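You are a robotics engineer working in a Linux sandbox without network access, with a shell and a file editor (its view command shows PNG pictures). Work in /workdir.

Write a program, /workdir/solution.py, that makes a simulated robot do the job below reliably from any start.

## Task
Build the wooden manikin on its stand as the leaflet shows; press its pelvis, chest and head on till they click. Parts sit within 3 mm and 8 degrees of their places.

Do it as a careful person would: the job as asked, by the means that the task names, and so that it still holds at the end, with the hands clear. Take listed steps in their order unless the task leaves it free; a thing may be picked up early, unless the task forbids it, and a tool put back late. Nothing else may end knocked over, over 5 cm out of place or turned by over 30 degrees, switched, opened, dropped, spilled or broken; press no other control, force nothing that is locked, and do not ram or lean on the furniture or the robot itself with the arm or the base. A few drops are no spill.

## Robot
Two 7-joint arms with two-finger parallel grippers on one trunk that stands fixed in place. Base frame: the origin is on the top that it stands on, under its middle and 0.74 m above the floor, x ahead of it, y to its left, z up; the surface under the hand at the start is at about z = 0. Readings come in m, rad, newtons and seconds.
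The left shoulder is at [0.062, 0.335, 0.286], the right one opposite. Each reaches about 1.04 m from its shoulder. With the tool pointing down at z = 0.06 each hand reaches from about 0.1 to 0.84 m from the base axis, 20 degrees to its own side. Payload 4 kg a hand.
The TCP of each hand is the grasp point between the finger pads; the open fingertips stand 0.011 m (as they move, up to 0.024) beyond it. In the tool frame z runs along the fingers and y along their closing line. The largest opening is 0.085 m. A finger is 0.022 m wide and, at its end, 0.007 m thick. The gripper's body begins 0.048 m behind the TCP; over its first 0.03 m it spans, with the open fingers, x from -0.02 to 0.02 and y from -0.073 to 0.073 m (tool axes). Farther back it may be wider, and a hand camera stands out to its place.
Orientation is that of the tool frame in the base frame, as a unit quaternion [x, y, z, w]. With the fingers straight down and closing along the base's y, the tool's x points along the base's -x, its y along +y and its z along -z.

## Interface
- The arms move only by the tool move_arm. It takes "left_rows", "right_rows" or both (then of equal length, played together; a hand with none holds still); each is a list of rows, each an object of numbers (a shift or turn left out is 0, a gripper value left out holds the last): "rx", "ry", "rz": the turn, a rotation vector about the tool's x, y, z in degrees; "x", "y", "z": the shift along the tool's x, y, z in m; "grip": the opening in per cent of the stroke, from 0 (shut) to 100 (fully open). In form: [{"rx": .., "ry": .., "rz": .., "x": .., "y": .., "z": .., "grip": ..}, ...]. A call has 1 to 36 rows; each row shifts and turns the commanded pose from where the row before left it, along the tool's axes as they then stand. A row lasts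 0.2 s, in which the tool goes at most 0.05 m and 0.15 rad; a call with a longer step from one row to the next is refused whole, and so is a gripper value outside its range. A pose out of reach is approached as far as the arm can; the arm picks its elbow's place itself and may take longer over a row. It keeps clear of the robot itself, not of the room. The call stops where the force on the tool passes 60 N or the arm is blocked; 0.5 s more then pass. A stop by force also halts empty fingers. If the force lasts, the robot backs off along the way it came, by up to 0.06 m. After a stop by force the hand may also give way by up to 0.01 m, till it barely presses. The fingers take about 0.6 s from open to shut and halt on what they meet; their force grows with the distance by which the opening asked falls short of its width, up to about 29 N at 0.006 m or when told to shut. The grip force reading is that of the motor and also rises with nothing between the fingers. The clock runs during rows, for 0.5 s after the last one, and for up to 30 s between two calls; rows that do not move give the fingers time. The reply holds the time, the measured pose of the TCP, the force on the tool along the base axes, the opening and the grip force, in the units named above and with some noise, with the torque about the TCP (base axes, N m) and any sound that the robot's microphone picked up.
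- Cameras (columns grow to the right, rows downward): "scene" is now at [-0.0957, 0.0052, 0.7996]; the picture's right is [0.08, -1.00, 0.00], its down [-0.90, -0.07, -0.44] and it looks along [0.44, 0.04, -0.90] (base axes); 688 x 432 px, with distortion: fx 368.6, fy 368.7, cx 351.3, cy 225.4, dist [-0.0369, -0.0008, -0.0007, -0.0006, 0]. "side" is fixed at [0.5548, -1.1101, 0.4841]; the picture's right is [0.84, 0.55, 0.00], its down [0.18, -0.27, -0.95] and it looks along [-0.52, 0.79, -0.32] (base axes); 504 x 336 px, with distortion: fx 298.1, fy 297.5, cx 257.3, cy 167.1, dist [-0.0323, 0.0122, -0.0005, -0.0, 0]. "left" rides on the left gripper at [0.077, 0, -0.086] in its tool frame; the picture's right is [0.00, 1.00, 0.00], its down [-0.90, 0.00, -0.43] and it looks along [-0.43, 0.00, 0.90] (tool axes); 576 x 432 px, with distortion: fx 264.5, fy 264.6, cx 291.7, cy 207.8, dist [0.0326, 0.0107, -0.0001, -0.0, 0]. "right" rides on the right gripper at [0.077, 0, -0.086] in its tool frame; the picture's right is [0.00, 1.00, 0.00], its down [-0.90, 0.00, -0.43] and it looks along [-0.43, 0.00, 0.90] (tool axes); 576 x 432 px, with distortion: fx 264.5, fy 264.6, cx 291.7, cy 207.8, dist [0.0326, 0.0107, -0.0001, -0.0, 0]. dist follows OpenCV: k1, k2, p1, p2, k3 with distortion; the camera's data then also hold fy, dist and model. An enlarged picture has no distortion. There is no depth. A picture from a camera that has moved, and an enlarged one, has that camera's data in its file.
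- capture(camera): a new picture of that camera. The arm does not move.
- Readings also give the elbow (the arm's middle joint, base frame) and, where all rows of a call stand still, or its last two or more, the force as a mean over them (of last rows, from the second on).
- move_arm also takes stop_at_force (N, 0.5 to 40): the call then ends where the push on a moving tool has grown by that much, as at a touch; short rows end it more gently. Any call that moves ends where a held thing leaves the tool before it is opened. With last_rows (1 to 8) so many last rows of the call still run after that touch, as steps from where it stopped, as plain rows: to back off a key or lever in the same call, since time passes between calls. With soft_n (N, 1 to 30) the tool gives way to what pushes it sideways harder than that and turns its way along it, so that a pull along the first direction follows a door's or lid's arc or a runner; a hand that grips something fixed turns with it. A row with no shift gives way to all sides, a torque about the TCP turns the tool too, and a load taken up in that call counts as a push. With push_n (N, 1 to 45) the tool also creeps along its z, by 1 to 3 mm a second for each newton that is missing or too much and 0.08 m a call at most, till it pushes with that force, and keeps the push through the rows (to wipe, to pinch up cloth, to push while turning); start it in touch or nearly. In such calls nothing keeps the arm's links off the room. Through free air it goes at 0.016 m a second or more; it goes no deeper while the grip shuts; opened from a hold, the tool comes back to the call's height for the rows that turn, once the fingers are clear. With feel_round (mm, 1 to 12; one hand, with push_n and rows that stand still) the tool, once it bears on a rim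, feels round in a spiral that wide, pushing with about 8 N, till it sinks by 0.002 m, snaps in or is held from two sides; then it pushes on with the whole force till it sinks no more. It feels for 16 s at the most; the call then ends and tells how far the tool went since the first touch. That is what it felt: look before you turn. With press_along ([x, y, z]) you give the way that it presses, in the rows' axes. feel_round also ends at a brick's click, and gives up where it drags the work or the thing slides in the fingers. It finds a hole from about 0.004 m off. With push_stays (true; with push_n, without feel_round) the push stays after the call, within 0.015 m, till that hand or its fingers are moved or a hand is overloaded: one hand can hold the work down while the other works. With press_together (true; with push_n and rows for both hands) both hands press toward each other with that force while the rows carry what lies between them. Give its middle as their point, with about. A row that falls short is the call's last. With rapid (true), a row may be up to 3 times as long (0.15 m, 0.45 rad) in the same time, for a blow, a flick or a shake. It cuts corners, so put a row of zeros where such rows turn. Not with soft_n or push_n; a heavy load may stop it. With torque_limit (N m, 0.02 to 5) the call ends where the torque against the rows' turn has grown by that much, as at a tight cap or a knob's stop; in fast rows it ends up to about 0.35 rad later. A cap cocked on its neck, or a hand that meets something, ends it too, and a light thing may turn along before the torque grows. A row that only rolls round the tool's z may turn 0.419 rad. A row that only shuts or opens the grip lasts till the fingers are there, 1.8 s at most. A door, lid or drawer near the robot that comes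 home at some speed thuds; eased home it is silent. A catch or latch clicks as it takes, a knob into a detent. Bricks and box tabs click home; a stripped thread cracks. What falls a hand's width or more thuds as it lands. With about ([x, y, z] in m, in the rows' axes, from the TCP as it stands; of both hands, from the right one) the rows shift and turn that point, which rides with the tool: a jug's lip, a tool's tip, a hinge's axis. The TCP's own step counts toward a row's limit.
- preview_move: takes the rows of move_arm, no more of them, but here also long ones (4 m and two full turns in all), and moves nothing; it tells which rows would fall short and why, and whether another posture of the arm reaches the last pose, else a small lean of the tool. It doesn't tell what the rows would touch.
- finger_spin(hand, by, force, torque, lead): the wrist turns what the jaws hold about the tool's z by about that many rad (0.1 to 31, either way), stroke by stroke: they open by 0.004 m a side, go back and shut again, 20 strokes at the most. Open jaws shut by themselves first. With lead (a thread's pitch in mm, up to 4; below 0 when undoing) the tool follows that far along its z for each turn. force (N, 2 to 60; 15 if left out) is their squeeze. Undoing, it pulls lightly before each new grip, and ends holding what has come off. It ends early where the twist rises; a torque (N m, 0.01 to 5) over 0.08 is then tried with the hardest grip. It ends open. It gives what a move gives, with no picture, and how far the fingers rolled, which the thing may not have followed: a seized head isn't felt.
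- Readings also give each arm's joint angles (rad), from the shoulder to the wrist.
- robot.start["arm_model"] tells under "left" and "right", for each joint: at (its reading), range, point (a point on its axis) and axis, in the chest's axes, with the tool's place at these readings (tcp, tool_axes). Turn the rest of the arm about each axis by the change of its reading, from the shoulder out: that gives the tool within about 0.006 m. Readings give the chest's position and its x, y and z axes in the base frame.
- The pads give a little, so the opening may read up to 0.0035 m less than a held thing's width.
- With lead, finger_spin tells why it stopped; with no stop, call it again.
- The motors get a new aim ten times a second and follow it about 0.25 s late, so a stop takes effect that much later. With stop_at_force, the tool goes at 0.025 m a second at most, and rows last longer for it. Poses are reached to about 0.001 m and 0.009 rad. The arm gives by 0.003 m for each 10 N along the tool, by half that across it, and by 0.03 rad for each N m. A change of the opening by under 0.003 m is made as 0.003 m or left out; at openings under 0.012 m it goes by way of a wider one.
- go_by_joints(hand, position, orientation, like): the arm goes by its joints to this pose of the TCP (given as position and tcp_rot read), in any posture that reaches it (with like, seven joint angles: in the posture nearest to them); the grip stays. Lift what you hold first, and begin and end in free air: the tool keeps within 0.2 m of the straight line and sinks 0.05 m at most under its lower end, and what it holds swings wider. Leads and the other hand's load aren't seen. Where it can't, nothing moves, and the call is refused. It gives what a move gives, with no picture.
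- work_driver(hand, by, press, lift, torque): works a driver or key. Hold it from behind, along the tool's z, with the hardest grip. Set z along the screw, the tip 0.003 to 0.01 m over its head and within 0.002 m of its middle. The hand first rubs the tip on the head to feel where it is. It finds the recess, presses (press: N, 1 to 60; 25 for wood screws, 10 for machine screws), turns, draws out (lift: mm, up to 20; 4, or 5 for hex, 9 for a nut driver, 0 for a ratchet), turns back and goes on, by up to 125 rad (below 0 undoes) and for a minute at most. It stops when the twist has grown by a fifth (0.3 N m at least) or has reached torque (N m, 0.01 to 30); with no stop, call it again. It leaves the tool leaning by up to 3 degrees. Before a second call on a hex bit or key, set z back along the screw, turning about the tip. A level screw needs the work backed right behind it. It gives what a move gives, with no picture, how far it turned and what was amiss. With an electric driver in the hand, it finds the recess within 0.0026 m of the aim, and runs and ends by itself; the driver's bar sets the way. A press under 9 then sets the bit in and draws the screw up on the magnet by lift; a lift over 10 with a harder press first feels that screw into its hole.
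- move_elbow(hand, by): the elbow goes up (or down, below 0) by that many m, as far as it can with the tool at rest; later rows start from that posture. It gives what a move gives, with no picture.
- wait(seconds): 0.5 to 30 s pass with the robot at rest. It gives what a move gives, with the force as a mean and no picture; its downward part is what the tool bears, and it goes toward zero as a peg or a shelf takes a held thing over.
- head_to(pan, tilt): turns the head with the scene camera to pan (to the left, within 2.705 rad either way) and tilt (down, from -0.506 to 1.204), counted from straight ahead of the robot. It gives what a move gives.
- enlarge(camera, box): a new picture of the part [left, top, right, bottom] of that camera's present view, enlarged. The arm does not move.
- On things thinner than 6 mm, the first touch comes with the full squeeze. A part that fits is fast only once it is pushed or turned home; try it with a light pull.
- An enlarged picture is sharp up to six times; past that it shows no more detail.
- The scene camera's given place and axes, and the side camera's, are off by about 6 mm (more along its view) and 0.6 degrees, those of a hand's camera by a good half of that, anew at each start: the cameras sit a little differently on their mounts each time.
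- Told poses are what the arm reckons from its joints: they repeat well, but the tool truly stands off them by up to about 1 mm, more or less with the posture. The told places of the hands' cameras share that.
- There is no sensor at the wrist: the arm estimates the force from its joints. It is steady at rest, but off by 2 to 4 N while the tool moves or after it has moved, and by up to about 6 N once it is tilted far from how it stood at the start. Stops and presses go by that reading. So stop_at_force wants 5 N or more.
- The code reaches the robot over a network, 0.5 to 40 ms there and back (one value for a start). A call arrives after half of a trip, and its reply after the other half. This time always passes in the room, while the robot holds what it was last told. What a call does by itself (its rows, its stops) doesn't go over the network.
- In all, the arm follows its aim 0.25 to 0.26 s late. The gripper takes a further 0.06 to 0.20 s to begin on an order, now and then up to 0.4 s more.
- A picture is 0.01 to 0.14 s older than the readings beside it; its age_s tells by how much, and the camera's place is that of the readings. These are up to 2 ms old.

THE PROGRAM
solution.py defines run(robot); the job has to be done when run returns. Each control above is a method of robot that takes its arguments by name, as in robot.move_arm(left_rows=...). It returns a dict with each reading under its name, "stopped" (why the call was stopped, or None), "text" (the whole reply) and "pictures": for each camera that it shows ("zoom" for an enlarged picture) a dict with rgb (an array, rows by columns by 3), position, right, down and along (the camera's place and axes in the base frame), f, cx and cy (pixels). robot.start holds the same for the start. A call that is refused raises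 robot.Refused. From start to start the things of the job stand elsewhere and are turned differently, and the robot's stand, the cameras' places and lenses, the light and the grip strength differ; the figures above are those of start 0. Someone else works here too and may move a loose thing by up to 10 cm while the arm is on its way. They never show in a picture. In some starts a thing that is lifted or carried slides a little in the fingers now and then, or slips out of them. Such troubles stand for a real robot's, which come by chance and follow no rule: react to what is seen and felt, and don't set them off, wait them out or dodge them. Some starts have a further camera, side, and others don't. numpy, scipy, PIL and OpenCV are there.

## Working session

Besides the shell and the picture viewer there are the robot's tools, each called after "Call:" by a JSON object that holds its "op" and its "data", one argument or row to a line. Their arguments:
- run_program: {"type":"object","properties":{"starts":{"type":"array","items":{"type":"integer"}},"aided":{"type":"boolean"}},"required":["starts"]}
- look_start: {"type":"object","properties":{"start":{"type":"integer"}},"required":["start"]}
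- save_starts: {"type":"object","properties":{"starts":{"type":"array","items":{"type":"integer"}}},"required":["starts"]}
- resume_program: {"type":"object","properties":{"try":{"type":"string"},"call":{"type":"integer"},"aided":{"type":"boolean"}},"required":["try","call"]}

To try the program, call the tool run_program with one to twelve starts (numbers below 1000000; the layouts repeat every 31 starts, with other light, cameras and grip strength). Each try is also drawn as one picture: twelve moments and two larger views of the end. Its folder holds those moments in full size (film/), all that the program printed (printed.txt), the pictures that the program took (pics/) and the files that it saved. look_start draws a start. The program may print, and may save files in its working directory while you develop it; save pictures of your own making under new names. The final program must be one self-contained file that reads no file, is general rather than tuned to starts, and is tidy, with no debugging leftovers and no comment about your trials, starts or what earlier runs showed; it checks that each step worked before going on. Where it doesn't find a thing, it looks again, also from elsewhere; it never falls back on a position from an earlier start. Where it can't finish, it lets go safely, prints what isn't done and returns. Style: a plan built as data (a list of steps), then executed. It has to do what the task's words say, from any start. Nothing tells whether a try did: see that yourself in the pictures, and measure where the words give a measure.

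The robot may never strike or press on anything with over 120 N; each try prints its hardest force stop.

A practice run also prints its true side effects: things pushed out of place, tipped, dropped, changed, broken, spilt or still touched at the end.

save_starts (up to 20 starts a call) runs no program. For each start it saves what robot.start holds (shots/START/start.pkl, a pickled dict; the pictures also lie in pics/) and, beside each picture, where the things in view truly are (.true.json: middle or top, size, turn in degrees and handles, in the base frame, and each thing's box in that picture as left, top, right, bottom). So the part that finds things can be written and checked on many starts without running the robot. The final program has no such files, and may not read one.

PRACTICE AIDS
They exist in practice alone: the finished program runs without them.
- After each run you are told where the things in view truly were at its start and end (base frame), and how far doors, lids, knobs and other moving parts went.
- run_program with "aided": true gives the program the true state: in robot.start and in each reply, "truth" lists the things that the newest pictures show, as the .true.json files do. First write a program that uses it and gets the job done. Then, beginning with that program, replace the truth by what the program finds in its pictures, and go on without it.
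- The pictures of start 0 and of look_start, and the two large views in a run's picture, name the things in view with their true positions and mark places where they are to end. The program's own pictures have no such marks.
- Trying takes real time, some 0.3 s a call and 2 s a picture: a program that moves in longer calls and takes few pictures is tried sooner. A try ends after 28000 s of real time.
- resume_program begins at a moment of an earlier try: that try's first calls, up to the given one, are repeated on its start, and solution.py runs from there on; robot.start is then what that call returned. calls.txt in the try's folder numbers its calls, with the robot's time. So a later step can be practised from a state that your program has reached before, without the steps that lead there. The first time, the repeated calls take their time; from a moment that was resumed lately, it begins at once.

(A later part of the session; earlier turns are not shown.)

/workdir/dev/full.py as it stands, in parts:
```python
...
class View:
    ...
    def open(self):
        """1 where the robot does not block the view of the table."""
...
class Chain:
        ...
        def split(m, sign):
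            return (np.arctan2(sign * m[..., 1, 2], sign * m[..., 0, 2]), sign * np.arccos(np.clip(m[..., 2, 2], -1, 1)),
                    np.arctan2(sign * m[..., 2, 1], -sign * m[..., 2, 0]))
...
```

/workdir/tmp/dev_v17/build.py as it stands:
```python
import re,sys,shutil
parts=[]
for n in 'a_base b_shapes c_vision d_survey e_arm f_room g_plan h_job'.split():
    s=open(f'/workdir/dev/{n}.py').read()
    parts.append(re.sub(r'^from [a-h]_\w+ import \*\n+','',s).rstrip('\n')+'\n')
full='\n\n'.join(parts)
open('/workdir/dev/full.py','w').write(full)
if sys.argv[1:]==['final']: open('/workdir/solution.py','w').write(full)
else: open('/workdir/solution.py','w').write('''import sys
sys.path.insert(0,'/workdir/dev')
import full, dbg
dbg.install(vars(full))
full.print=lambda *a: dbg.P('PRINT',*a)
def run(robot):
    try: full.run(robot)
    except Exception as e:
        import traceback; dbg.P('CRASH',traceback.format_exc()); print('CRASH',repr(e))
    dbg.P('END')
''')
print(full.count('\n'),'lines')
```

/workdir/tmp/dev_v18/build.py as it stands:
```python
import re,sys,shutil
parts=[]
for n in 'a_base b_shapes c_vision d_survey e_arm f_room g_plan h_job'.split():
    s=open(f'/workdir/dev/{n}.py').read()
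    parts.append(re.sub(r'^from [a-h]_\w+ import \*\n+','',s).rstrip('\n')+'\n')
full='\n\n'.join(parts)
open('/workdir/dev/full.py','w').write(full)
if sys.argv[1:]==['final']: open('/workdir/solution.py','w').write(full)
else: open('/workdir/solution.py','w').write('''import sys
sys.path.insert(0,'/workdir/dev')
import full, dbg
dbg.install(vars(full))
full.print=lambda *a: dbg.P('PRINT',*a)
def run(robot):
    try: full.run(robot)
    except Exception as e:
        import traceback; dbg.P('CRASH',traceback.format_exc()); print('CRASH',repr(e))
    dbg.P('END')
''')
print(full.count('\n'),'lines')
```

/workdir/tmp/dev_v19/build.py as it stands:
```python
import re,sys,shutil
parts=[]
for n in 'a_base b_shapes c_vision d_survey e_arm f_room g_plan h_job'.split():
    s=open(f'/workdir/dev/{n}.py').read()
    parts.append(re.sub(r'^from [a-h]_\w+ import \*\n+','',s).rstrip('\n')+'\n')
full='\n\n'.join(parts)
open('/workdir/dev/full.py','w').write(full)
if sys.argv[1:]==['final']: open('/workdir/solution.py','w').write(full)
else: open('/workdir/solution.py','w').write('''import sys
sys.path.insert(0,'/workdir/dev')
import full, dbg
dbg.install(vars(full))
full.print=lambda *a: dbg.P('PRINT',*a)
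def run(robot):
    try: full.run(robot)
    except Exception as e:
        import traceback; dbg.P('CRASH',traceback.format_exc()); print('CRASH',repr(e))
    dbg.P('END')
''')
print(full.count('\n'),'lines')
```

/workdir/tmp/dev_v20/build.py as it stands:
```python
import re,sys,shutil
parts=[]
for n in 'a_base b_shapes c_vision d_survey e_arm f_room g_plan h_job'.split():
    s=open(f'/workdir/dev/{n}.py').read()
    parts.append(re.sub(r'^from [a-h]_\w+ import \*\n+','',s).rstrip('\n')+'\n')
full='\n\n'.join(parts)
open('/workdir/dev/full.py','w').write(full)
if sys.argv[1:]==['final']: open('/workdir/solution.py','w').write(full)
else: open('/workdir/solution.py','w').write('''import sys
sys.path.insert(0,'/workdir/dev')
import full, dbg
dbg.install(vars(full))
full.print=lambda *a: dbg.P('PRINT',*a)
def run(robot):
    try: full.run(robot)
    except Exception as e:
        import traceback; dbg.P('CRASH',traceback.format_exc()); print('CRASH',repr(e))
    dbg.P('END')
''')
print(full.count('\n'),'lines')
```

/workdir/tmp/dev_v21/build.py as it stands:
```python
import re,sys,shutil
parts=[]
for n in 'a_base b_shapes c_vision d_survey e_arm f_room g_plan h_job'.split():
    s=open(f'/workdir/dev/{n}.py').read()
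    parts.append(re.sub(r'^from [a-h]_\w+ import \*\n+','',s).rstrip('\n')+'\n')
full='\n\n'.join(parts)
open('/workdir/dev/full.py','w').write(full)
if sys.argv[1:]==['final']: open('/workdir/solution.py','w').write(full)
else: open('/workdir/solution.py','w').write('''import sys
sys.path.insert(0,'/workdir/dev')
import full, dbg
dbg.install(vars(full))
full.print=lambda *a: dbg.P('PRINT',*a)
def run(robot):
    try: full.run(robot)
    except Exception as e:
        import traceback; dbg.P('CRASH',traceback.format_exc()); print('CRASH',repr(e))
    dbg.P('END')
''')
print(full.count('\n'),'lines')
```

```bash
cd /workdir; grep -v "locate" runs/045_start54/log.txt | cut -c1-180 | grep -vE "settle|height_left|  fit" | head -50
```

```text
    0 c0    put put on the pelvis
    0 c0     choose put on the pelvis  
    1 c0     pick G(left pelvis@[245.53 676.12  26.43] w57.8 gap62.8 cost2.7 z[ 0.6  -0.45 -0.66] rise23)
    3 c4      !! Trouble the pelvis is no longer where it was
    3 c4    PRINT Trouble at 'put on the pelvis': the pelvis is no longer where it was.
    3 c4    recover
    3 c4     free_hands
    3 c4     review
    9 c8     survey 
  140 c73    found 7 of 8 views 32 ['waist']
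  141 c73    shove S(left [288.61 896.6   27.17] -> [286.09 847.32  27.17] z[ 0.01  0.03 -1.  ])
  154 c78       > move_arm left {'stop_at_force': 8} None [] pos [288.5 896.   26.3] F [ 0.6  0.7 -0.7]
  155 c79       > move_arm left {'stop_at_force': 12} None [] pos [286.6 849.8  30. ] F [-0.2  6.3  1.8]
  157 c81    survey 
  196 c114   found 8 of 8 views 16 []
  196 c114  put put on the pelvis
  196 c114   choose put on the pelvis  
  196 c114   pick G(left pelvis@[218.61 677.77  26.64] w57.8 gap62.8 cost2.4 z[ 0.82 -0.28 -0.5 ] rise23)
  207 c123      > move_arm left {'stop_at_force': 8} None [] pos [230.4 674.8  40.6] F [0.7 1.1 1.6]
  211 c129    check_load left
  212 c130   seat left put on the pelvis 
  212 c130    bring left 
  218 c133     check_load left
  221 c135    thread left put on the pelvis 
  221 c135     sight left put on the pelvis
  237 c157       > move_arm left {'stop_at_force': 6} None [] pos [261.7 541.1 186.3] F [ 0.6  1.7 -1. ]
  240 c161       > move_arm left {'stop_at_force': 6} stopped in row 4 (left hand): the force on the tool changed by as much as was asked; the commanded pose now lies on the row's 
  242 c164    note put on the pelvis pelvis@[250.25 541.16 187.54]
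  242 c164    let_go left 0.0731
  249 c172   check_seat put on the pelvis 
  249 c172  PRINT The manikin is built.
  249 c172  END
```

```bash
cd /workdir && python dev/build.py final && cp solution.py tmp/final_v22.py && rm -rf tmp/dev_v22 && cp -r dev tmp/dev_v22 && python - <<'X'
import ast,re,collections
s=open('solution.py').read(); t=ast.parse(s)
names=collections.Counter(re.findall(r'[A-Za-z_]\w*',s))
defs=[n.name for n in ast.walk(t) if isinstance(n,(ast.FunctionDef,ast.ClassDef))]+[x.id for n in t.body if isinstance(n,ast.Assign) for tt in n.targets for x in ast.walk(tt) if isinstance(x,ast.Name)]
print('unused',[d for d in defs if names[d]<2])
print('long',max(map(len,s.split('\n'))),sum(len(l)>140 for l in s.split('\n')))
print(re.findall(r'.*(?:open\(|pickle|truth|debug|trial|start \d).*',s))
X
cd tmp && cat c1.py | head -20; time python c1.py 033_start61:s80 2>&1 | cut -c1-170 | tail -20
```

```text
2514 lines
unused []
long 153 7
['    def open(self):', '    def reopen(self, step):', '            self.reopen(step)', '            self.reopen(step)', '                self.reopen(step)']
from st import *
np.set_printoptions(precision=2,suppress=True)
def settle(room,part,pose):
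    part.pose=settled(room,part.kind,pose).pose
def sim(b,step,verbose=True):
    o=[]
    for k in range(8):
        T=b.target_of(step); t=time.time()
        try: g=b.choose(step,T,k)
        except Trouble as e: o.append('NONE %.0fs'%(time.time()-t)); return o,None
        if isinstance(g,Shove):
            p=min(b.room.loose,key=lambda p:norm(p.middle-g.way[2][:3,3])); d=g.end[:3,3]-g.way[2][:3,3]
            p.pose=shift(d-0.01*unit(d))@p.pose; o.append('shove %s %.0fs'%(p.kind.name,time.time()-t)); continue
        o.append('%s%s:%s%.1f/%d w%d'%(g.part.kind.name[:5],'' if g.target is T else '*',g.arm.hand[0],g.cost,np.degrees(lean(g.part.pose@inverse(g.grip))),g.width*1e3)+(' lift%.0f down%s'%(g.target.drop*1e3,-g.target.pose[2,:3]) if g.target is not T else '')+' %.0fs'%(time.time()-t))
        if g.target is T: return o,g
        settle(b.room,g.part,g.target.pose)
    return o,None
if __name__=='__main__':
  for a in sys.argv[1:]:
    b=ld(*a.split(':')); step=b.pending()[0]
033_start61:s80 [('foot@[ 90.76 248.46  16.07]', array([ 0.  , -0.01, -1.  ])), ('foot@[328.7  524.77  14.84]', array([ 0.  , -0.01, -1.  ]))]
    foot*:r5.2/26 w7 lift0 down[ 0.42  0.   -0.91] 6s | foot:r3.5/23 w5 1s
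real	0m8.194s
user	0m8.405s
sys	0m0.343s
```

Call:
{"op": "run_program", "data": {
  "starts": [80,81,82,83,84,85,86,87,88,89,90,91]
}}

```text
start 80: the program ran to its end; ended at 2208 s after 1255 calls; force stops 0; side effects: none; picture: runs/046_start80/film.png
truly, at the start (base frame, m): manikin foot middle [0.235, 0.233, 0.03], turned -154.0 degrees; manikin shin middle [0.419, 0.338, 0.036], turned 58.0 degrees; manikin thigh middle [0.115, 0.076, 0.036], turned -75.0 degrees; manikin foot middle [0.279, -0.023, 0.03], turned 145.0 degrees; manikin shin middle [0.161, 0.077, 0.036], turned -104.0 degrees; manikin thigh middle [0.235, -0.204, 0.036], turned 129.0 degrees; manikin waist middle [0.288, 0.474, 0.009], turned -55.0 degrees; manikin upper arm middle [0.389, 0.404, 0.008], turned 93.0 degrees; manikin forearm middle [0.238, -0.071, 0.052], turned -87.0 degrees; manikin upper arm middle [0.43, 0.041, 0.008], turned -161.0 degrees; manikin forearm middle [0.241, -0.141, 0.052], turned -87.0 degrees; manikin pelvis middle [0.418, 0.126, 0.013], turned 24.0 degrees; manikin chest middle [0.127, -0.133, 0.018], turned 172.0 degrees; manikin head middle [0.236, 0.282, 0.028], turned -108.0 degrees; peg board middle [0.24, -0.068, 0.021], turned -87.0 degrees; manikin stand middle [0.25, 0.14, 0.086], turned -90.0 degrees
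truly, at the end (base frame, m): manikin foot middle [0.241, 0.123, 0.026], turned -90.0 degrees; manikin shin middle [0.25, 0.156, 0.067], turned -127.0 degrees; manikin thigh middle [0.25, 0.157, 0.128], turned -93.0 degrees; manikin foot middle [0.24, 0.156, 0.026], turned -89.0 degrees; manikin shin middle [0.25, 0.122, 0.067], turned -136.0 degrees; manikin thigh middle [0.25, 0.122, 0.128], turned 99.0 degrees; manikin waist middle [0.25, 0.14, 0.198], turned -146.0 degrees; manikin upper arm middle [0.25, 0.205, 0.245], turned 90.0 degrees; manikin forearm middle [0.25, 0.044, 0.281], turned -90.0 degrees; manikin upper arm middle [0.25, 0.075, 0.245], turned -90.0 degrees; manikin forearm middle [0.25, 0.235, 0.281], turned -90.0 degrees; manikin pelvis middle [0.25, 0.14, 0.188], turned -90.0 degrees; manikin chest middle [0.25, 0.14, 0.243], turned -90.0 degrees; manikin head middle [0.25, 0.14, 0.289], turned 136.0 degrees; frame side middle [0.297, -0.71, 0.051], turned 0.0 degrees; frame side middle [0.297, -0.775, 0.051], turned 0.0 degrees
Trouble at 'put on the left foot': the right arm was stopped on its way: stopped (right hand): the held thing left the tool; the commanded pose is now the measured one.
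Trouble at 'put on the left shin': the left arm was stopped on its way: stopped (left hand): the held thing left the tool; the commanded pose is now the measured one.
Trouble at 'put on the left forearm': the left hand was stopped: stopped in row 3 (left hand): the held thing left the tool; the commanded pose is now the measured one.
The manikin is built.

start 81: the program ran to its end; ended at 1574 s after 1036 calls; force stops 0; side effects: none; picture: runs/046_start81/film.png
truly, at the start (base frame, m): manikin foot middle [0.261, 0.744, 0.024], turned 171.0 degrees; manikin shin middle [0.162, 0.521, 0.036], turned -12.0 degrees; manikin thigh middle [0.391, 0.533, 0.036], turned -80.0 degrees; manikin foot middle [0.433, 0.175, 0.016], turned 88.0 degrees; manikin shin middle [0.219, 0.113, 0.036], turned -46.0 degrees; manikin thigh middle [0.142, 0.207, 0.012], turned 77.0 degrees; manikin waist middle [0.344, 0.763, 0.009], turned -119.0 degrees; manikin upper arm middle [0.359, 0.439, 0.008], turned -143.0 degrees; manikin forearm middle [0.272, 0.213, 0.052], turned -98.0 degrees; manikin upper arm middle [0.277, 0.3, 0.022], turned 62.0 degrees; manikin forearm middle [0.262, 0.144, 0.052], turned -98.0 degrees; manikin pelvis middle [0.317, 0.577, 0.027], turned -28.0 degrees; manikin chest middle [0.158, 0.114, 0.021], turned -90.0 degrees; manikin head middle [0.084, 0.615, 0.014], turned 145.0 degrees; manikin leaflet middle [0.568, 0.563, 0.133], turned -93.0 degrees; top rail middle [0.288, -0.075, 0.007], turned 0.0 degrees
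truly, at the end (base frame, m): manikin foot middle [0.241, 0.457, 0.026], turned -90.0 degrees; manikin shin middle [0.25, 0.457, 0.067], turned 66.0 degrees; manikin thigh middle [0.251, 0.423, 0.128], turned -83.0 degrees; manikin foot middle [0.241, 0.423, 0.026], turned -90.0 degrees; manikin shin middle [0.251, 0.423, 0.067], turned -174.0 degrees; manikin thigh middle [0.25, 0.458, 0.128], turned -168.0 degrees; manikin waist middle [0.251, 0.44, 0.198], turned -146.0 degrees; manikin upper arm middle [0.25, 0.375, 0.245], turned -90.0 degrees; manikin forearm middle [0.25, 0.344, 0.281], turned -90.0 degrees; manikin upper arm middle [0.251, 0.505, 0.245], turned 90.0 degrees; manikin forearm middle [0.25, 0.536, 0.281], turned -91.0 degrees; manikin pelvis middle [0.25, 0.44, 0.188], turned -90.0 degrees; manikin chest middle [0.25, 0.44, 0.243], turned -90.0 degrees; manikin head middle [0.25, 0.44, 0.289], turned 22.0 degrees; peg board middle [0.283, 0.63, 0.021], turned -90.0 degrees; frame side middle [0.297, -0.475, 0.051], turned 0.0 degrees
The manikin is built.

start 82: the program ran to its end; ended at 1458 s after 938 calls; force stops 0; side effects: none; picture: runs/046_start82/film.png
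truly, at the start (base frame, m): manikin foot middle [0.216, 0.322, 0.03], turned -108.0 degrees; manikin shin middle [0.39, 0.368, 0.036], turned 70.0 degrees; manikin thigh middle [0.393, 0.133, 0.036], turned -174.0 degrees; manikin foot middle [0.377, -0.188, 0.016], turned -71.0 degrees; manikin shin middle [0.438, 0.138, 0.036], turned 147.0 degrees; manikin thigh middle [0.185, -0.019, 0.05], turned -151.0 degrees; manikin waist middle [0.396, 0.299, 0.009], turned 42.0 degrees; manikin upper arm middle [0.131, 0.244, 0.008], turned -30.0 degrees; manikin forearm middle [0.253, -0.044, 0.052], turned -90.0 degrees; manikin upper arm middle [0.124, -0.103, 0.008], turned 78.0 degrees; manikin forearm middle [0.252, -0.114, 0.052], turned -90.0 degrees; manikin pelvis middle [0.149, 0.458, 0.013], turned -120.0 degrees; manikin chest middle [0.368, -0.066, 0.019], turned -54.0 degrees; manikin head middle [0.325, 0.477, 0.014], turned 163.0 degrees; manikin leaflet middle [0.611, 0.132, 0.133], turned -86.0 degrees; peg board middle [0.283, 0.33, 0.021], turned -90.0 degrees
truly, at the end (base frame, m): manikin foot middle [0.241, 0.123, 0.026], turned -90.0 degrees; manikin shin middle [0.251, 0.156, 0.067], turned -47.0 degrees; manikin thigh middle [0.251, 0.157, 0.128], turned 172.0 degrees; manikin foot middle [0.241, 0.157, 0.026], turned -90.0 degrees; manikin shin middle [0.25, 0.123, 0.067], turned 145.0 degrees; manikin thigh middle [0.25, 0.123, 0.128], turned -137.0 degrees; manikin waist middle [0.25, 0.14, 0.198], turned -72.0 degrees; manikin upper arm middle [0.25, 0.205, 0.245], turned 90.0 degrees; manikin forearm middle [0.25, 0.235, 0.281], turned -90.0 degrees; manikin upper arm middle [0.25, 0.075, 0.245], turned -90.0 degrees; manikin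 forearm middle [0.25, 0.044, 0.281], turned -89.0 degrees; manikin pelvis middle [0.25, 0.14, 0.188], turned -90.0 degrees; manikin chest middle [0.25, 0.14, 0.243], turned -90.0 degrees; manikin head middle [0.25, 0.14, 0.289], turned 10.0 degrees; frame side middle [0.297, -0.71, 0.051], turned 0.0 degrees; frame side middle [0.297, -0.775, 0.051], turned 0.0 degrees
Trouble at 'put on the right upper arm': the right arm has no free way.
The manikin is built.

start 83: the program ran to its end; ended at 1664 s after 999 calls; force stops 0; side effects: none; picture: runs/046_start83/film.png
truly, at the start (base frame, m): manikin foot middle [0.127, 0.117, 0.016], turned -102.0 degrees; manikin shin middle [0.304, 0.476, 0.036], turned -104.0 degrees; manikin thigh middle [0.373, 0.19, 0.036], turned 107.0 degrees; manikin foot middle [0.308, -0.207, 0.016], turned -138.0 degrees; manikin shin middle [0.418, 0.135, 0.036], turned -60.0 degrees; manikin thigh middle [0.157, 0.257, 0.036], turned 138.0 degrees; manikin waist middle [0.208, 0.47, 0.009], turned 82.0 degrees; manikin upper arm middle [0.423, 0.279, 0.008], turned 176.0 degrees; manikin forearm middle [0.278, -0.049, 0.052], turned -86.0 degrees; manikin upper arm middle [0.427, -0.098, 0.008], turned 106.0 degrees; manikin forearm middle [0.284, -0.119, 0.052], turned -86.0 degrees; manikin pelvis middle [0.174, 0.326, 0.017], turned 20.0 degrees; manikin chest middle [0.114, -0.069, 0.017], turned 175.0 degrees; manikin head middle [0.267, 0.388, 0.028], turned -102.0 degrees; peg board middle [0.283, 0.33, 0.021], turned -90.0 degrees; peg board middle [0.28, -0.046, 0.021], turned -86.0 degrees
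truly, at the end (base frame, m): manikin foot middle [0.241, 0.123, 0.026], turned -90.0 degrees; manikin shin middle [0.25, 0.157, 0.067], turned 90.0 degrees; manikin thigh middle [0.25, 0.123, 0.128], turned 109.0 degrees; manikin foot middle [0.24, 0.157, 0.026], turned -90.0 degrees; manikin shin middle [0.25, 0.123, 0.067], turned -62.0 degrees; manikin thigh middle [0.25, 0.157, 0.128], turned -96.0 degrees; manikin waist middle [0.249, 0.14, 0.198], turned -67.0 degrees; manikin upper arm middle [0.25, 0.205, 0.245], turned 90.0 degrees; manikin forearm middle [0.249, 0.235, 0.281], turned -89.0 degrees; manikin upper arm middle [0.25, 0.075, 0.245], turned -90.0 degrees; manikin forearm middle [0.251, 0.045, 0.281], turned -89.0 degrees; manikin pelvis middle [0.25, 0.14, 0.188], turned -90.0 degrees; manikin chest middle [0.25, 0.14, 0.243], turned -90.0 degrees; manikin head middle [0.25, 0.14, 0.289], turned 67.0 degrees; frame side middle [0.297, -0.71, 0.051], turned 0.0 degrees; frame side middle [0.297, -0.775, 0.051], turned 0.0 degrees
Trouble at 'look the figure over': a part has left its place.
The manikin is built.

start 84: the program ran to its end; ended at 2176 s after 1270 calls; force stops 0; side effects: none; picture: runs/046_start84/film.png
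truly, at the start (base frame, m): manikin foot middle [0.377, 0.576, 0.016], turned -25.0 degrees; manikin shin middle [0.065, 0.435, 0.036], turned -127.0 degrees; manikin thigh middle [0.071, 0.692, 0.036], turned 117.0 degrees; manikin foot middle [0.318, 0.246, 0.016], turned 56.0 degrees; manikin shin middle [0.236, 0.405, 0.05], turned -69.0 degrees; manikin thigh middle [0.315, 0.615, 0.036], turned 159.0 degrees; manikin waist middle [0.266, 0.774, 0.023], turned 56.0 degrees; manikin upper arm middle [0.179, 0.931, 0.008], turned -178.0 degrees; manikin forearm middle [0.282, 0.365, 0.052], turned -94.0 degrees; manikin upper arm middle [0.198, 0.297, 0.021], turned -166.0 degrees; manikin forearm middle [0.278, 0.295, 0.052], turned -94.0 degrees; manikin pelvis middle [0.201, 0.785, 0.027], turned 11.0 degrees; manikin chest middle [0.077, 0.55, 0.017], turned -142.0 degrees; manikin head middle [0.082, 0.752, 0.014], turned 123.0 degrees; ball and cone sketch middle [0.36, -0.08, 0.053], turned -90.0 degrees; window mount middle [0.32, -0.08, 0.053], turned -90.0 degrees
truly, at the end (base frame, m): manikin foot middle [0.191, 0.573, 0.026], turned -91.0 degrees; manikin shin middle [0.2, 0.607, 0.067], turned -115.0 degrees; manikin thigh middle [0.2, 0.607, 0.128], turned 139.0 degrees; manikin foot middle [0.19, 0.607, 0.026], turned -91.0 degrees; manikin shin middle [0.2, 0.573, 0.067], turned -111.0 degrees; manikin thigh middle [0.2, 0.573, 0.128], turned 86.0 degrees; manikin waist middle [0.2, 0.591, 0.198], turned 157.0 degrees; manikin upper arm middle [0.2, 0.655, 0.245], turned 90.0 degrees; manikin forearm middle [0.2, 0.495, 0.281], turned -90.0 degrees; manikin upper arm middle [0.2, 0.525, 0.245], turned -90.0 degrees; manikin forearm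 middle [0.2, 0.687, 0.28], turned -94.0 degrees; manikin pelvis middle [0.2, 0.59, 0.188], turned 90.0 degrees; manikin chest middle [0.2, 0.59, 0.243], turned -90.0 degrees; manikin head middle [0.2, 0.59, 0.289], turned -22.0 degrees; manikin stand middle [0.2, 0.59, 0.086], turned -90.0 degrees; peg board middle [0.253, 0.799, 0.021], turned -111.0 degrees
Trouble at 'put on the left foot': the foot cannot be brought to its place as it is held.
Trouble at 'find the stand': the right hand falls short of its goal.
Trouble at 'put on the left forearm': the left arm has no free way.
The manikin is built.

start 85: the program ran to its end; ended at 1752 s after 1166 calls; force stops 0; side effects: none; picture: runs/046_start85/film.png
truly, at the start (base frame, m): manikin foot middle [0.429, 0.452, 0.016], turned -178.0 degrees; manikin shin middle [0.427, 0.397, 0.036], turned 137.0 degrees; manikin thigh middle [0.271, 0.803, 0.051], turned 10.0 degrees; manikin foot middle [0.25, 0.4, 0.03], turned -51.0 degrees; manikin shin middle [0.346, 0.576, 0.036], turned -35.0 degrees; manikin thigh middle [0.444, 0.66, 0.036], turned 19.0 degrees; manikin waist middle [0.325, 0.871, 0.009], turned 116.0 degrees; manikin upper arm middle [0.404, 0.583, 0.008], turned -76.0 degrees; manikin forearm middle [0.294, 0.36, 0.052], turned -90.0 degrees; manikin upper arm middle [0.166, 0.231, 0.008], turned 120.0 degrees; manikin forearm middle [0.294, 0.29, 0.052], turned -90.0 degrees; manikin pelvis middle [0.246, 0.676, 0.027], turned -123.0 degrees; manikin chest middle [0.381, 0.295, 0.031], turned 158.0 degrees; manikin head middle [0.128, 0.782, 0.014], turned 105.0 degrees; manikin leaflet middle [0.598, 0.568, 0.133], turned -90.0 degrees; window mount middle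 [0.37, -0.13, 0.053], turned -90.0 degrees
truly, at the end (base frame, m): manikin shin middle [0.251, 0.523, 0.067], turned 119.0 degrees; manikin thigh middle [0.25, 0.557, 0.128], turned 50.0 degrees; manikin foot middle [0.241, 0.523, 0.026], turned -90.0 degrees; manikin shin middle [0.25, 0.557, 0.067], turned 52.0 degrees; manikin thigh middle [0.251, 0.523, 0.128], turned 21.0 degrees; manikin waist middle [0.25, 0.54, 0.198], turned 172.0 degrees; manikin upper arm middle [0.25, 0.475, 0.245], turned -90.0 degrees; manikin forearm middle [0.25, 0.636, 0.281], turned -90.0 degrees; manikin upper arm middle [0.25, 0.605, 0.245], turned 90.0 degrees; manikin forearm middle [0.25, 0.445, 0.281], turned -87.0 degrees; manikin pelvis middle [0.25, 0.54, 0.188], turned 90.0 degrees; manikin chest middle [0.25, 0.54, 0.243], turned -90.0 degrees; manikin head middle [0.25, 0.54, 0.289], turned -29.0 degrees; peg board middle [0.277, 0.755, 0.021], turned -86.0 degrees; manikin stand middle [0.25, 0.54, 0.086], turned -90.0 degrees
Trouble at 'put on the pelvis': the pelvis is no longer where it was.
The manikin is built.

start 86: the program ran to its end; ended at 1420 s after 947 calls; force stops 0; side effects: none; picture: runs/046_start86/film.png
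truly, at the start (base frame, m): manikin foot middle [0.443, 0.292, 0.016], turned 179.0 degrees; manikin shin middle [0.187, 0.352, 0.036], turned 87.0 degrees; manikin thigh middle [0.423, 0.093, 0.036], turned 180.0 degrees; manikin foot middle [0.229, -0.112, 0.03], turned -118.0 degrees; manikin shin middle [0.431, -0.175, 0.036], turned 118.0 degrees; manikin thigh middle [0.159, -0.212, 0.036], turned -95.0 degrees; manikin waist middle [0.122, 0.108, 0.009], turned -22.0 degrees; manikin upper arm middle [0.416, 0.172, 0.008], turned -116.0 degrees; manikin forearm middle [0.278, -0.155, 0.052], turned -91.0 degrees; manikin upper arm middle [0.411, -0.022, 0.008], turned 156.0 degrees; manikin forearm middle [0.277, -0.225, 0.052], turned -91.0 degrees; manikin pelvis middle [0.338, 0.345, 0.017], turned 4.0 degrees; manikin chest middle [0.366, -0.234, 0.031], turned -174.0 degrees; manikin head middle [0.407, 0.237, 0.014], turned 166.0 degrees; manikin leaflet middle [0.604, 0.09, 0.133], turned -84.0 degrees; peg board middle [0.283, 0.23, 0.021], turned -90.0 degrees
truly, at the end (base frame, m): manikin foot middle [0.24, 0.057, 0.026], turned -90.0 degrees; manikin shin middle [0.25, 0.057, 0.067], turned -111.0 degrees; manikin thigh middle [0.25, 0.023, 0.128], turned 147.0 degrees; manikin foot middle [0.24, 0.023, 0.026], turned -89.0 degrees; manikin shin middle [0.25, 0.023, 0.067], turned -23.0 degrees; manikin thigh middle [0.25, 0.057, 0.128], turned -100.0 degrees; manikin waist middle [0.25, 0.04, 0.198], turned -97.0 degrees; manikin upper arm middle [0.249, -0.025, 0.245], turned -90.0 degrees; manikin forearm middle [0.25, 0.135, 0.281], turned -89.0 degrees; manikin upper arm middle [0.25, 0.105, 0.245], turned 90.0 degrees; manikin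 forearm middle [0.249, -0.056, 0.281], turned -88.0 degrees; manikin pelvis middle [0.25, 0.04, 0.188], turned -90.0 degrees; manikin chest middle [0.25, 0.04, 0.243], turned -90.0 degrees; manikin head middle [0.25, 0.04, 0.289], turned 7.0 degrees; acrylic pane middle [0.33, -0.63, 0.053], turned -90.0 degrees; frame base middle [0.235, -0.65, 0.073], turned -90.0 degrees
The manikin is built.

start 87: the program ran to its end; ended at 3308 s after 1556 calls; force stops 0; side effects: none; picture: runs/046_start87/film.png
truly, at the start (base frame, m): manikin foot middle [0.342, 0.528, 0.016], turned -146.0 degrees; manikin shin middle [0.405, 0.747, 0.036], turned 70.0 degrees; manikin thigh middle [0.404, 0.609, 0.036], turned 129.0 degrees; manikin foot middle [0.411, 0.438, 0.016], turned 125.0 degrees; manikin shin middle [0.164, 0.615, 0.036], turned -77.0 degrees; manikin thigh middle [0.245, 0.412, 0.05], turned -178.0 degrees; manikin waist middle [0.361, 0.783, 0.023], turned -103.0 degrees; manikin upper arm middle [0.126, 0.743, 0.008], turned 30.0 degrees; manikin forearm middle [0.281, 0.347, 0.052], turned -90.0 degrees; manikin upper arm middle [0.205, 0.438, 0.021], turned -94.0 degrees; manikin forearm middle [0.281, 0.277, 0.052], turned -90.0 degrees; manikin pelvis middle [0.3, 0.833, 0.017], turned -4.0 degrees; manikin chest middle [0.308, 0.186, 0.017], turned 120.0 degrees; top rail middle [0.288, 0.025, 0.007], turned 0.0 degrees; window mount middle [0.37, -0.13, 0.053], turned -90.0 degrees; ball and cone sketch middle [0.41, -0.13, 0.053], turned -90.0 degrees
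truly, at the end (base frame, m): manikin foot middle [0.241, 0.523, 0.026], turned -90.0 degrees; manikin shin middle [0.25, 0.523, 0.067], turned 81.0 degrees; manikin thigh middle [0.25, 0.522, 0.128], turned 148.0 degrees; manikin foot middle [0.241, 0.557, 0.026], turned -90.0 degrees; manikin shin middle [0.251, 0.557, 0.067], turned -19.0 degrees; manikin thigh middle [0.251, 0.557, 0.128], turned -146.0 degrees; manikin waist middle [0.25, 0.54, 0.198], turned 159.0 degrees; manikin upper arm middle [0.126, 0.743, 0.008], turned 30.0 degrees; manikin forearm middle [0.281, 0.347, 0.052], turned -90.0 degrees; manikin upper arm middle [0.205, 0.438, 0.021], turned -94.0 degrees; manikin forearm middle [0.281, 0.277, 0.052], turned -90.0 degrees; manikin pelvis middle [0.25, 0.54, 0.188], turned -90.0 degrees; manikin chest middle [0.25, 0.54, 0.243], turned -90.0 degrees; manikin head middle [0.685, 0.864, 0.022], turned -134.0 degrees; peg board middle [0.283, 0.732, 0.021], turned -90.0 degrees; manikin stand middle [0.25, 0.54, 0.086], turned -90.0 degrees
Trouble at 'put on the pelvis': the left hand was stopped: None.
Trouble at 'put on the pelvis': the right arm was stopped on its way: stopped (left hand): the held thing left the tool; the commanded pose is now the measured one.
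Trouble at 'put on the head': the left arm was stopped on its way: stopped (left hand): the held thing left the tool; the commanded pose is now the measured one.
Trouble at 'put on the head': no head is to be seen.
Trouble at 'put on the head': no head is to be seen.
Trouble at 'put on the head': no head is to be seen.
Trouble at 'put on the head': no head is to be seen.
Trouble at 'put on the head': no head is to be seen.
Trouble at 'put on the head': no head is to be seen.
Trouble at 'put on the head': no head is to be seen.
Trouble at 'put on the head': no head is to be seen.
Trouble at 'put on the head': no head is to be seen.
Trouble at 'put on the head': no head is to be seen.
Not done: put on the head; press the head till it clicks; put on the left upper arm; put on the right upper arm; put on the left forearm; put on the right forearm; look the figure over; take the hands away.

start 88: the program ran to its end; ended at 1766 s after 1123 calls; force stops 0; side effects: none; picture: runs/046_start88/film.png
truly, at the start (base frame, m): manikin foot middle [0.315, 0.685, 0.016], turned -170.0 degrees; manikin shin middle [0.339, 0.335, 0.036], turned 109.0 degrees; manikin thigh middle [0.294, 0.627, 0.05], turned -125.0 degrees; manikin foot middle [0.291, 0.374, 0.016], turned -101.0 degrees; manikin shin middle [0.24, 0.047, 0.036], turned 122.0 degrees; manikin thigh middle [0.37, 0.567, 0.036], turned -119.0 degrees; manikin waist middle [0.389, 0.512, 0.009], turned -76.0 degrees; manikin upper arm middle [0.116, 0.594, 0.016], turned -19.0 degrees; manikin forearm middle [0.25, 0.2, 0.052], turned -91.0 degrees; manikin upper arm middle [0.09, 0.235, 0.008], turned -116.0 degrees; manikin forearm middle [0.249, 0.13, 0.052], turned -91.0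 degrees; manikin pelvis middle [0.163, 0.723, 0.013], turned -2.0 degrees; manikin chest middle [0.363, 0.17, 0.021], turned 21.0 degrees; manikin head middle [0.272, 0.755, 0.014], turned -56.0 degrees; peg board middle [0.223, 0.576, 0.021], turned -100.0 degrees; top rail middle [0.238, -0.125, 0.007], turned 0.0 degrees
truly, at the end (base frame, m): manikin foot middle [0.191, 0.407, 0.026], turned -90.0 degrees; manikin shin middle [0.2, 0.407, 0.067], turned 106.0 degrees; manikin thigh middle [0.2, 0.373, 0.128], turned 88.0 degrees; manikin foot middle [0.191, 0.373, 0.026], turned -90.0 degrees; manikin shin middle [0.2, 0.373, 0.067], turned 88.0 degrees; manikin thigh middle [0.201, 0.407, 0.128], turned -137.0 degrees; manikin waist middle [0.2, 0.39, 0.198], turned -128.0 degrees; manikin upper arm middle [0.2, 0.325, 0.245], turned -90.0 degrees; manikin forearm middle [0.2, 0.294, 0.281], turned -89.0 degrees; manikin upper arm middle [0.2, 0.455, 0.245], turned 90.0 degrees; manikin forearm middle [0.2, 0.486, 0.281], turned -90.0 degrees; manikin pelvis middle [0.2, 0.39, 0.188], turned -90.0 degrees; manikin chest middle [0.2, 0.39, 0.243], turned -90.0 degrees; manikin head middle [0.2, 0.39, 0.289], turned -51.0 degrees; frame side middle [0.247, -0.525, 0.051], turned 0.0 degrees; peg board middle [0.223, 0.576, 0.021], turned -100.0 degrees
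Trouble at 'put on the right upper arm': the right arm was stopped on its way: stopped (right hand): the held thing left the tool; the commanded pose is now the measured one.
Trouble at 'put on the right upper arm': the fingers did not close on the upper arm.
The manikin is built.

start 89: the program ran to its end; ended at 1603 s after 1032 calls; force stops 0; side effects: none; picture: runs/046_start89/film.png
truly, at the start (base frame, m): manikin foot middle [0.159, 0.684, 0.016], turned 14.0 degrees; manikin shin middle [0.436, 0.718, 0.036], turned -123.0 degrees; manikin thigh middle [0.182, 0.734, 0.036], turned 61.0 degrees; manikin foot middle [0.149, 0.594, 0.016], turned -115.0 degrees; manikin shin middle [0.381, 0.501, 0.036], turned 74.0 degrees; manikin thigh middle [0.421, 0.195, 0.036], turned 45.0 degrees; manikin waist middle [0.395, 0.555, 0.009], turned -121.0 degrees; manikin upper arm middle [0.283, 0.577, 0.022], turned -6.0 degrees; manikin forearm middle [0.262, 0.26, 0.052], turned -92.0 degrees; manikin upper arm middle [0.226, 0.117, 0.008], turned -120.0 degrees; manikin forearm middle [0.259, 0.19, 0.052], turned -92.0 degrees; manikin pelvis middle [0.383, 0.44, 0.013], turned -141.0 degrees; manikin chest middle [0.347, 0.263, 0.031], turned -146.0 degrees; manikin head middle [0.424, 0.624, 0.014], turned -1.0 degrees; peg board middle [0.283, 0.63, 0.021], turned -90.0 degrees; top rail middle [0.288, -0.075, 0.007], turned 0.0 degrees
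truly, at the end (base frame, m): manikin foot middle [0.241, 0.457, 0.026], turned -90.0 degrees; manikin shin middle [0.25, 0.457, 0.067], turned 47.0 degrees; manikin thigh middle [0.25, 0.457, 0.128], turned 112.0 degrees; manikin foot middle [0.241, 0.423, 0.026], turned -88.0 degrees; manikin shin middle [0.25, 0.423, 0.067], turned 75.0 degrees; manikin thigh middle [0.25, 0.423, 0.128], turned 18.0 degrees; manikin waist middle [0.25, 0.44, 0.198], turned -178.0 degrees; manikin upper arm middle [0.25, 0.505, 0.245], turned 90.0 degrees; manikin forearm middle [0.25, 0.535, 0.281], turned -90.0 degrees; manikin upper arm middle [0.25, 0.375, 0.245], turned -90.0 degrees; manikin forearm middle [0.25, 0.344, 0.281], turned -90.0 degrees; manikin pelvis middle [0.25, 0.44, 0.188], turned -90.0 degrees; manikin chest middle [0.25, 0.44, 0.243], turned 90.0 degrees; manikin head middle [0.25, 0.44, 0.289], turned -9.0 degrees; peg board middle [0.283, 0.63, 0.021], turned -90.0 degrees; frame side middle [0.297, -0.475, 0.051], turned 0.0 degrees
The manikin is built.

start 90: the program ran to its end; ended at 1744 s after 1077 calls; force stops 0; side effects: none; picture: runs/046_start90/film.png
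truly, at the start (base frame, m): manikin foot middle [0.382, 0.304, 0.03], turned 73.0 degrees; manikin shin middle [0.147, 0.025, 0.036], turned -65.0 degrees; manikin thigh middle [0.218, 0.468, 0.036], turned -49.0 degrees; manikin foot middle [0.383, -0.159, 0.016], turned -134.0 degrees; manikin shin middle [0.423, 0.054, 0.036], turned 1.0 degrees; manikin thigh middle [0.246, -0.06, 0.05], turned 53.0 degrees; manikin waist middle [0.12, 0.147, 0.009], turned 151.0 degrees; manikin upper arm middle [0.4, 0.164, 0.008], turned -82.0 degrees; manikin forearm middle [0.29, -0.043, 0.052], turned -89.0 degrees; manikin upper arm middle [0.273, -0.172, 0.008], turned 14.0 degrees; manikin forearm middle [0.292, -0.113, 0.052], turned -89.0 degrees; manikin pelvis middle [0.362, 0.496, 0.013], turned 98.0 degrees; manikin chest middle [0.393, -0.058, 0.027], turned -92.0 degrees; manikin head middle [0.31, 0.3, 0.028], turned 176.0 degrees; manikin leaflet middle [0.585, 0.277, 0.133], turned -87.0 degrees; peg board middle [0.292, -0.04, 0.021], turned -89.0 degrees
truly, at the end (base frame, m): manikin foot middle [0.241, 0.157, 0.026], turned -90.0 degrees; manikin shin middle [0.25, 0.157, 0.067], turned -4.0 degrees; manikin thigh middle [0.25, 0.157, 0.128], turned 134.0 degrees; manikin foot middle [0.24, 0.123, 0.026], turned -90.0 degrees; manikin shin middle [0.25, 0.123, 0.067], turned -39.0 degrees; manikin thigh middle [0.25, 0.123, 0.128], turned -179.0 degrees; manikin waist middle [0.251, 0.14, 0.198], turned -54.0 degrees; manikin upper arm middle [0.25, 0.075, 0.245], turned -90.0 degrees; manikin forearm middle [0.249, 0.235, 0.281], turned -89.0 degrees; manikin upper arm middle [0.25, 0.205, 0.245], turned 90.0 degrees; manikin forearm middle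 [0.25, 0.044, 0.281], turned -89.0 degrees; manikin pelvis middle [0.25, 0.14, 0.188], turned -90.0 degrees; manikin chest middle [0.25, 0.14, 0.243], turned -90.0 degrees; manikin head middle [0.25, 0.14, 0.289], turned 19.0 degrees; frame side middle [0.297, -0.71, 0.051], turned 0.0 degrees; frame side middle [0.297, -0.775, 0.051], turned 0.0 degrees
Trouble at 'put on the pelvis': the pelvis cannot be brought to its place as it is held.
Trouble at 'put on the waist': the right arm was stopped on its way: stopped (right hand): the held thing left the tool; the commanded pose is now the measured one.
The manikin is built.

start 91: the program ran to its end; ended at 1551 s after 1003 calls; force stops 0; side effects: none; picture: runs/046_start91/film.png
truly, at the start (base frame, m): manikin foot middle [0.366, 0.256, 0.03], turned -43.0 degrees; manikin shin middle [0.15, 0.157, 0.036], turned 59.0 degrees; manikin thigh middle [0.408, 0.041, 0.036], turned -50.0 degrees; manikin foot middle [0.125, -0.24, 0.016], turned -30.0 degrees; manikin shin middle [0.122, -0.139, 0.036], turned -66.0 degrees; manikin thigh middle [0.417, -0.132, 0.036], turned -169.0 degrees; manikin waist middle [0.406, 0.164, 0.009], turned -72.0 degrees; manikin upper arm middle [0.179, 0.312, 0.008], turned 92.0 degrees; manikin forearm middle [0.259, -0.191, 0.052], turned -94.0 degrees; manikin upper arm middle [0.413, -0.232, 0.008], turned 69.0 degrees; manikin forearm middle [0.253, -0.261, 0.052], turned -94.0 degrees; manikin pelvis middle [0.377, 0.344, 0.018], turned 94.0 degrees; manikin chest middle [0.33, -0.175, 0.031], turned 85.0 degrees; manikin head middle [0.309, 0.235, 0.028], turned -118.0 degrees; manikin leaflet middle [0.585, 0.004, 0.133], turned -83.0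 degrees; peg board middle [0.283, 0.23, 0.021], turned -90.0 degrees
truly, at the end (base frame, m): manikin foot middle [0.241, 0.022, 0.026], turned -89.0 degrees; manikin shin middle [0.25, 0.057, 0.067], turned -130.0 degrees; manikin thigh middle [0.25, 0.023, 0.128], turned -67.0 degrees; manikin foot middle [0.241, 0.057, 0.026], turned -90.0 degrees; manikin shin middle [0.25, 0.022, 0.067], turned -172.0 degrees; manikin thigh middle [0.25, 0.057, 0.128], turned -89.0 degrees; manikin waist middle [0.25, 0.039, 0.198], turned 10.0 degrees; manikin upper arm middle [0.25, 0.105, 0.245], turned 90.0 degrees; manikin forearm middle [0.251, 0.135, 0.281], turned -89.0 degrees; manikin upper arm middle [0.25, -0.025, 0.245], turned -90.0 degrees; manikin forearm middle [0.25, -0.056, 0.281], turned -89.0 degrees; manikin pelvis middle [0.25, 0.04, 0.188], turned -90.0 degrees; manikin chest middle [0.25, 0.04, 0.243], turned -90.0 degrees; manikin head middle [0.25, 0.04, 0.289], turned -7.0 degrees; acrylic pane middle [0.33, -0.63, 0.053], turned -90.0 degrees; frame base middle [0.235, -0.65, 0.073], turned -90.0 degrees
Trouble at 'put on the head': the head does not lie as it seemed to.
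The manikin is built.
```

View /workdir/runs/046_start87/film.png

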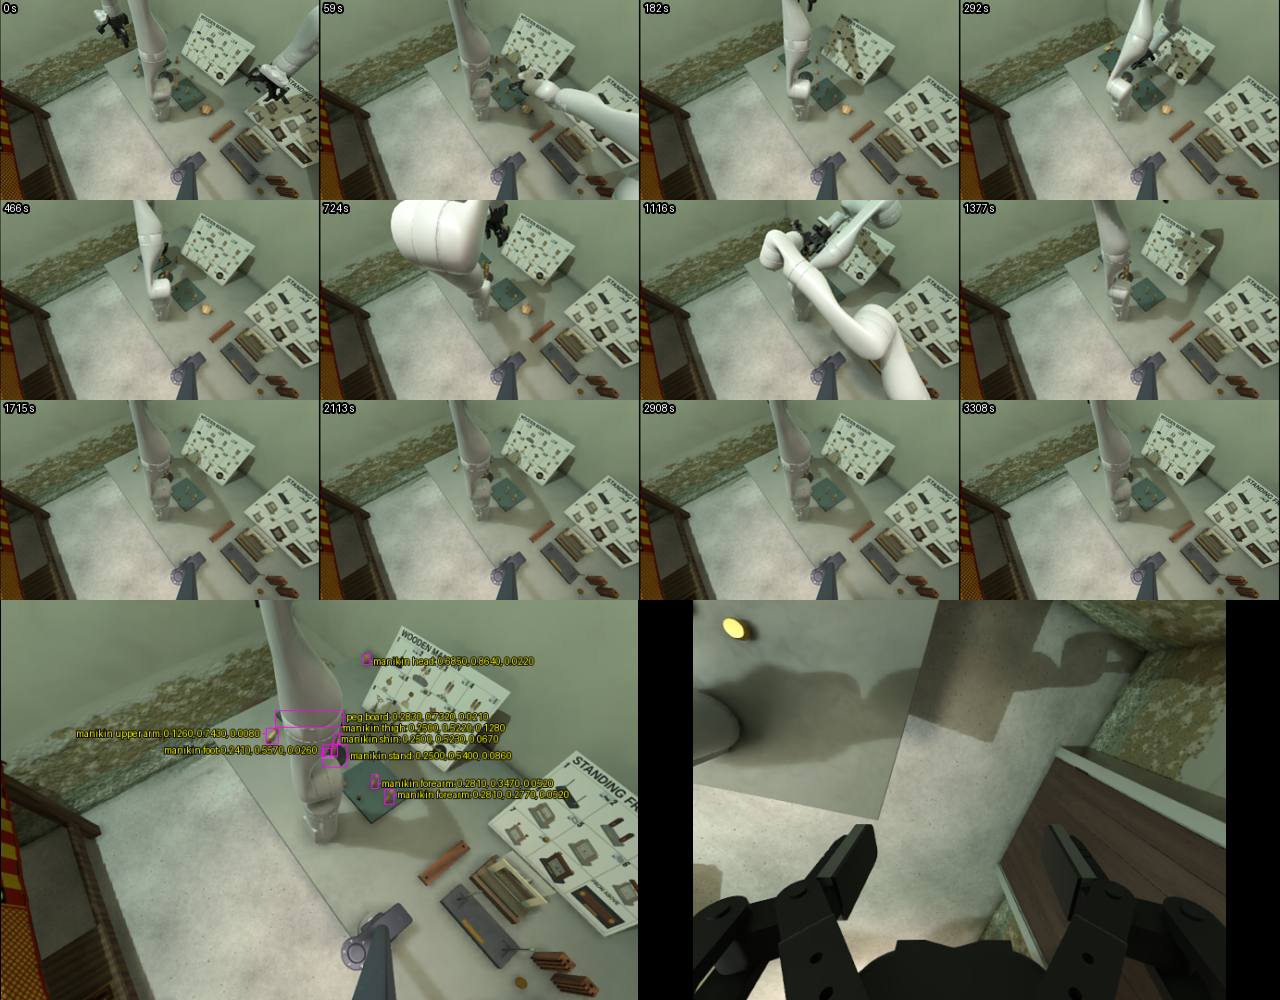

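View /workdir/runs/046_start85/film.png

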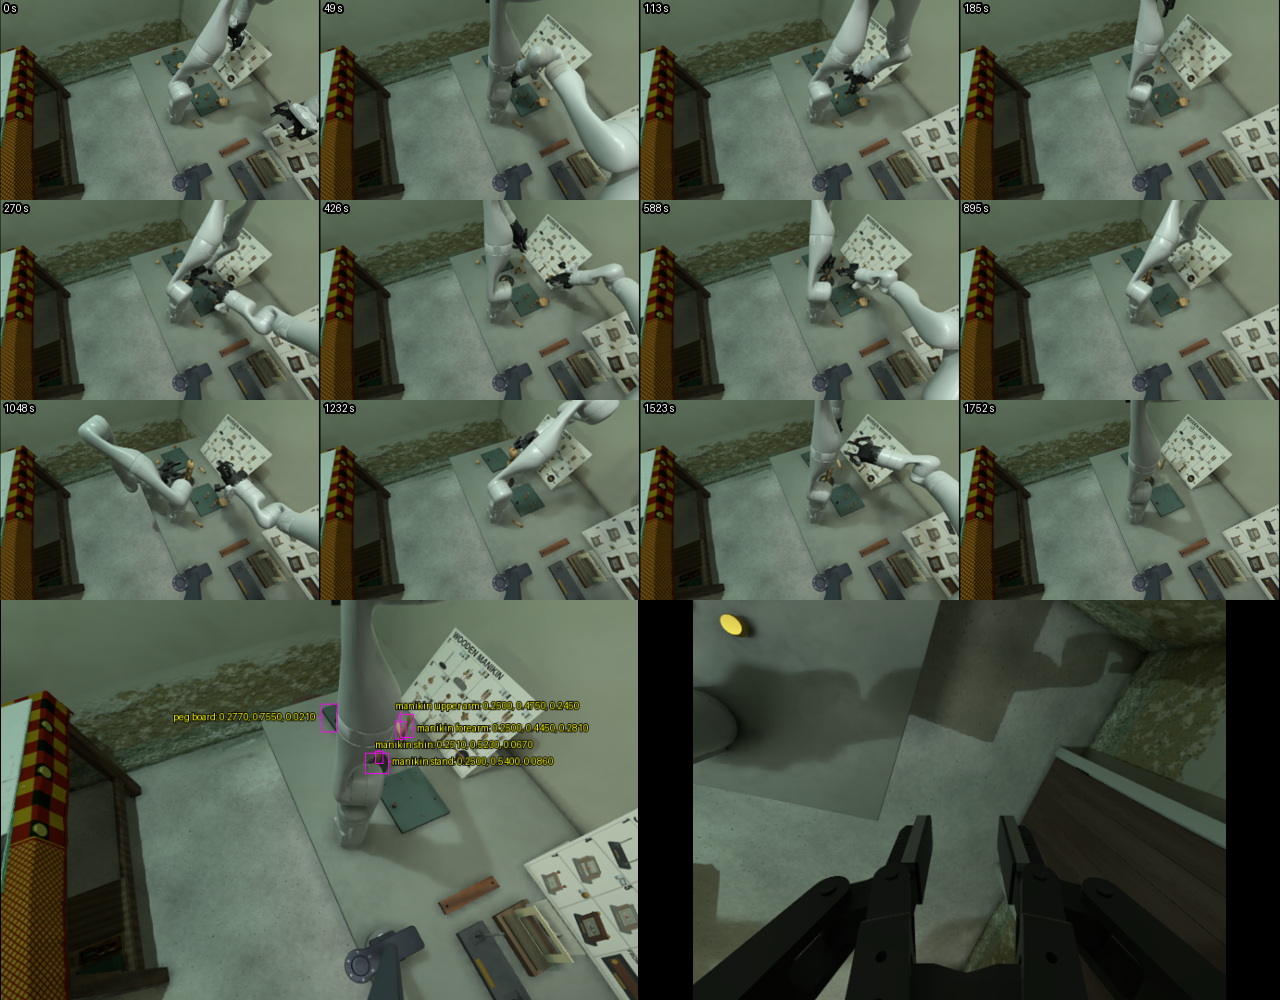

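```bash
cd /workdir; python - <<'X'
L=[l.split() for l in open('runs/046_start87/calls.txt')]
s=''.join({'move_arm':'m','go_by_joints':'G','enlarge':'e','capture':'c'}.get(l[3],'?') for l in L)
for i in range(700,1000,100): print(i+1,s[i:i+100])
print(len(s))
X
ls runs/046_start87/pics | tail -3
```

```text
701 GGGGGeeeeeecmcmcmcmcmcmcmcmcmcmcmeemeemmeeGGGGGGGGGGGGmGmGGmmmmmmGmGeememmmmmmmmeGmGGGeGGGGGGGGGGGeG
801 GGGGGGGGGGGeGGGGGeGGGGGeeGeeGeeGeeGeeGeeGeeGeeGGeeGeeGeeGeeGeeGeeGeeGeeGeGGGGGGGGGGGeGGGGeGGGGGeGGGG
901 GeeGeeGeeGeeGeeGeeGeeGeeGGeeGeeGeeGeeGeeGeeGeeGeeGeGGGGGeGGGGGeGGGeGGGeeGeeGeeGeeGeeGeeGeeGeeGGeeGee
1556
997_zoom.png
998_zoom.json
998_zoom.png
```

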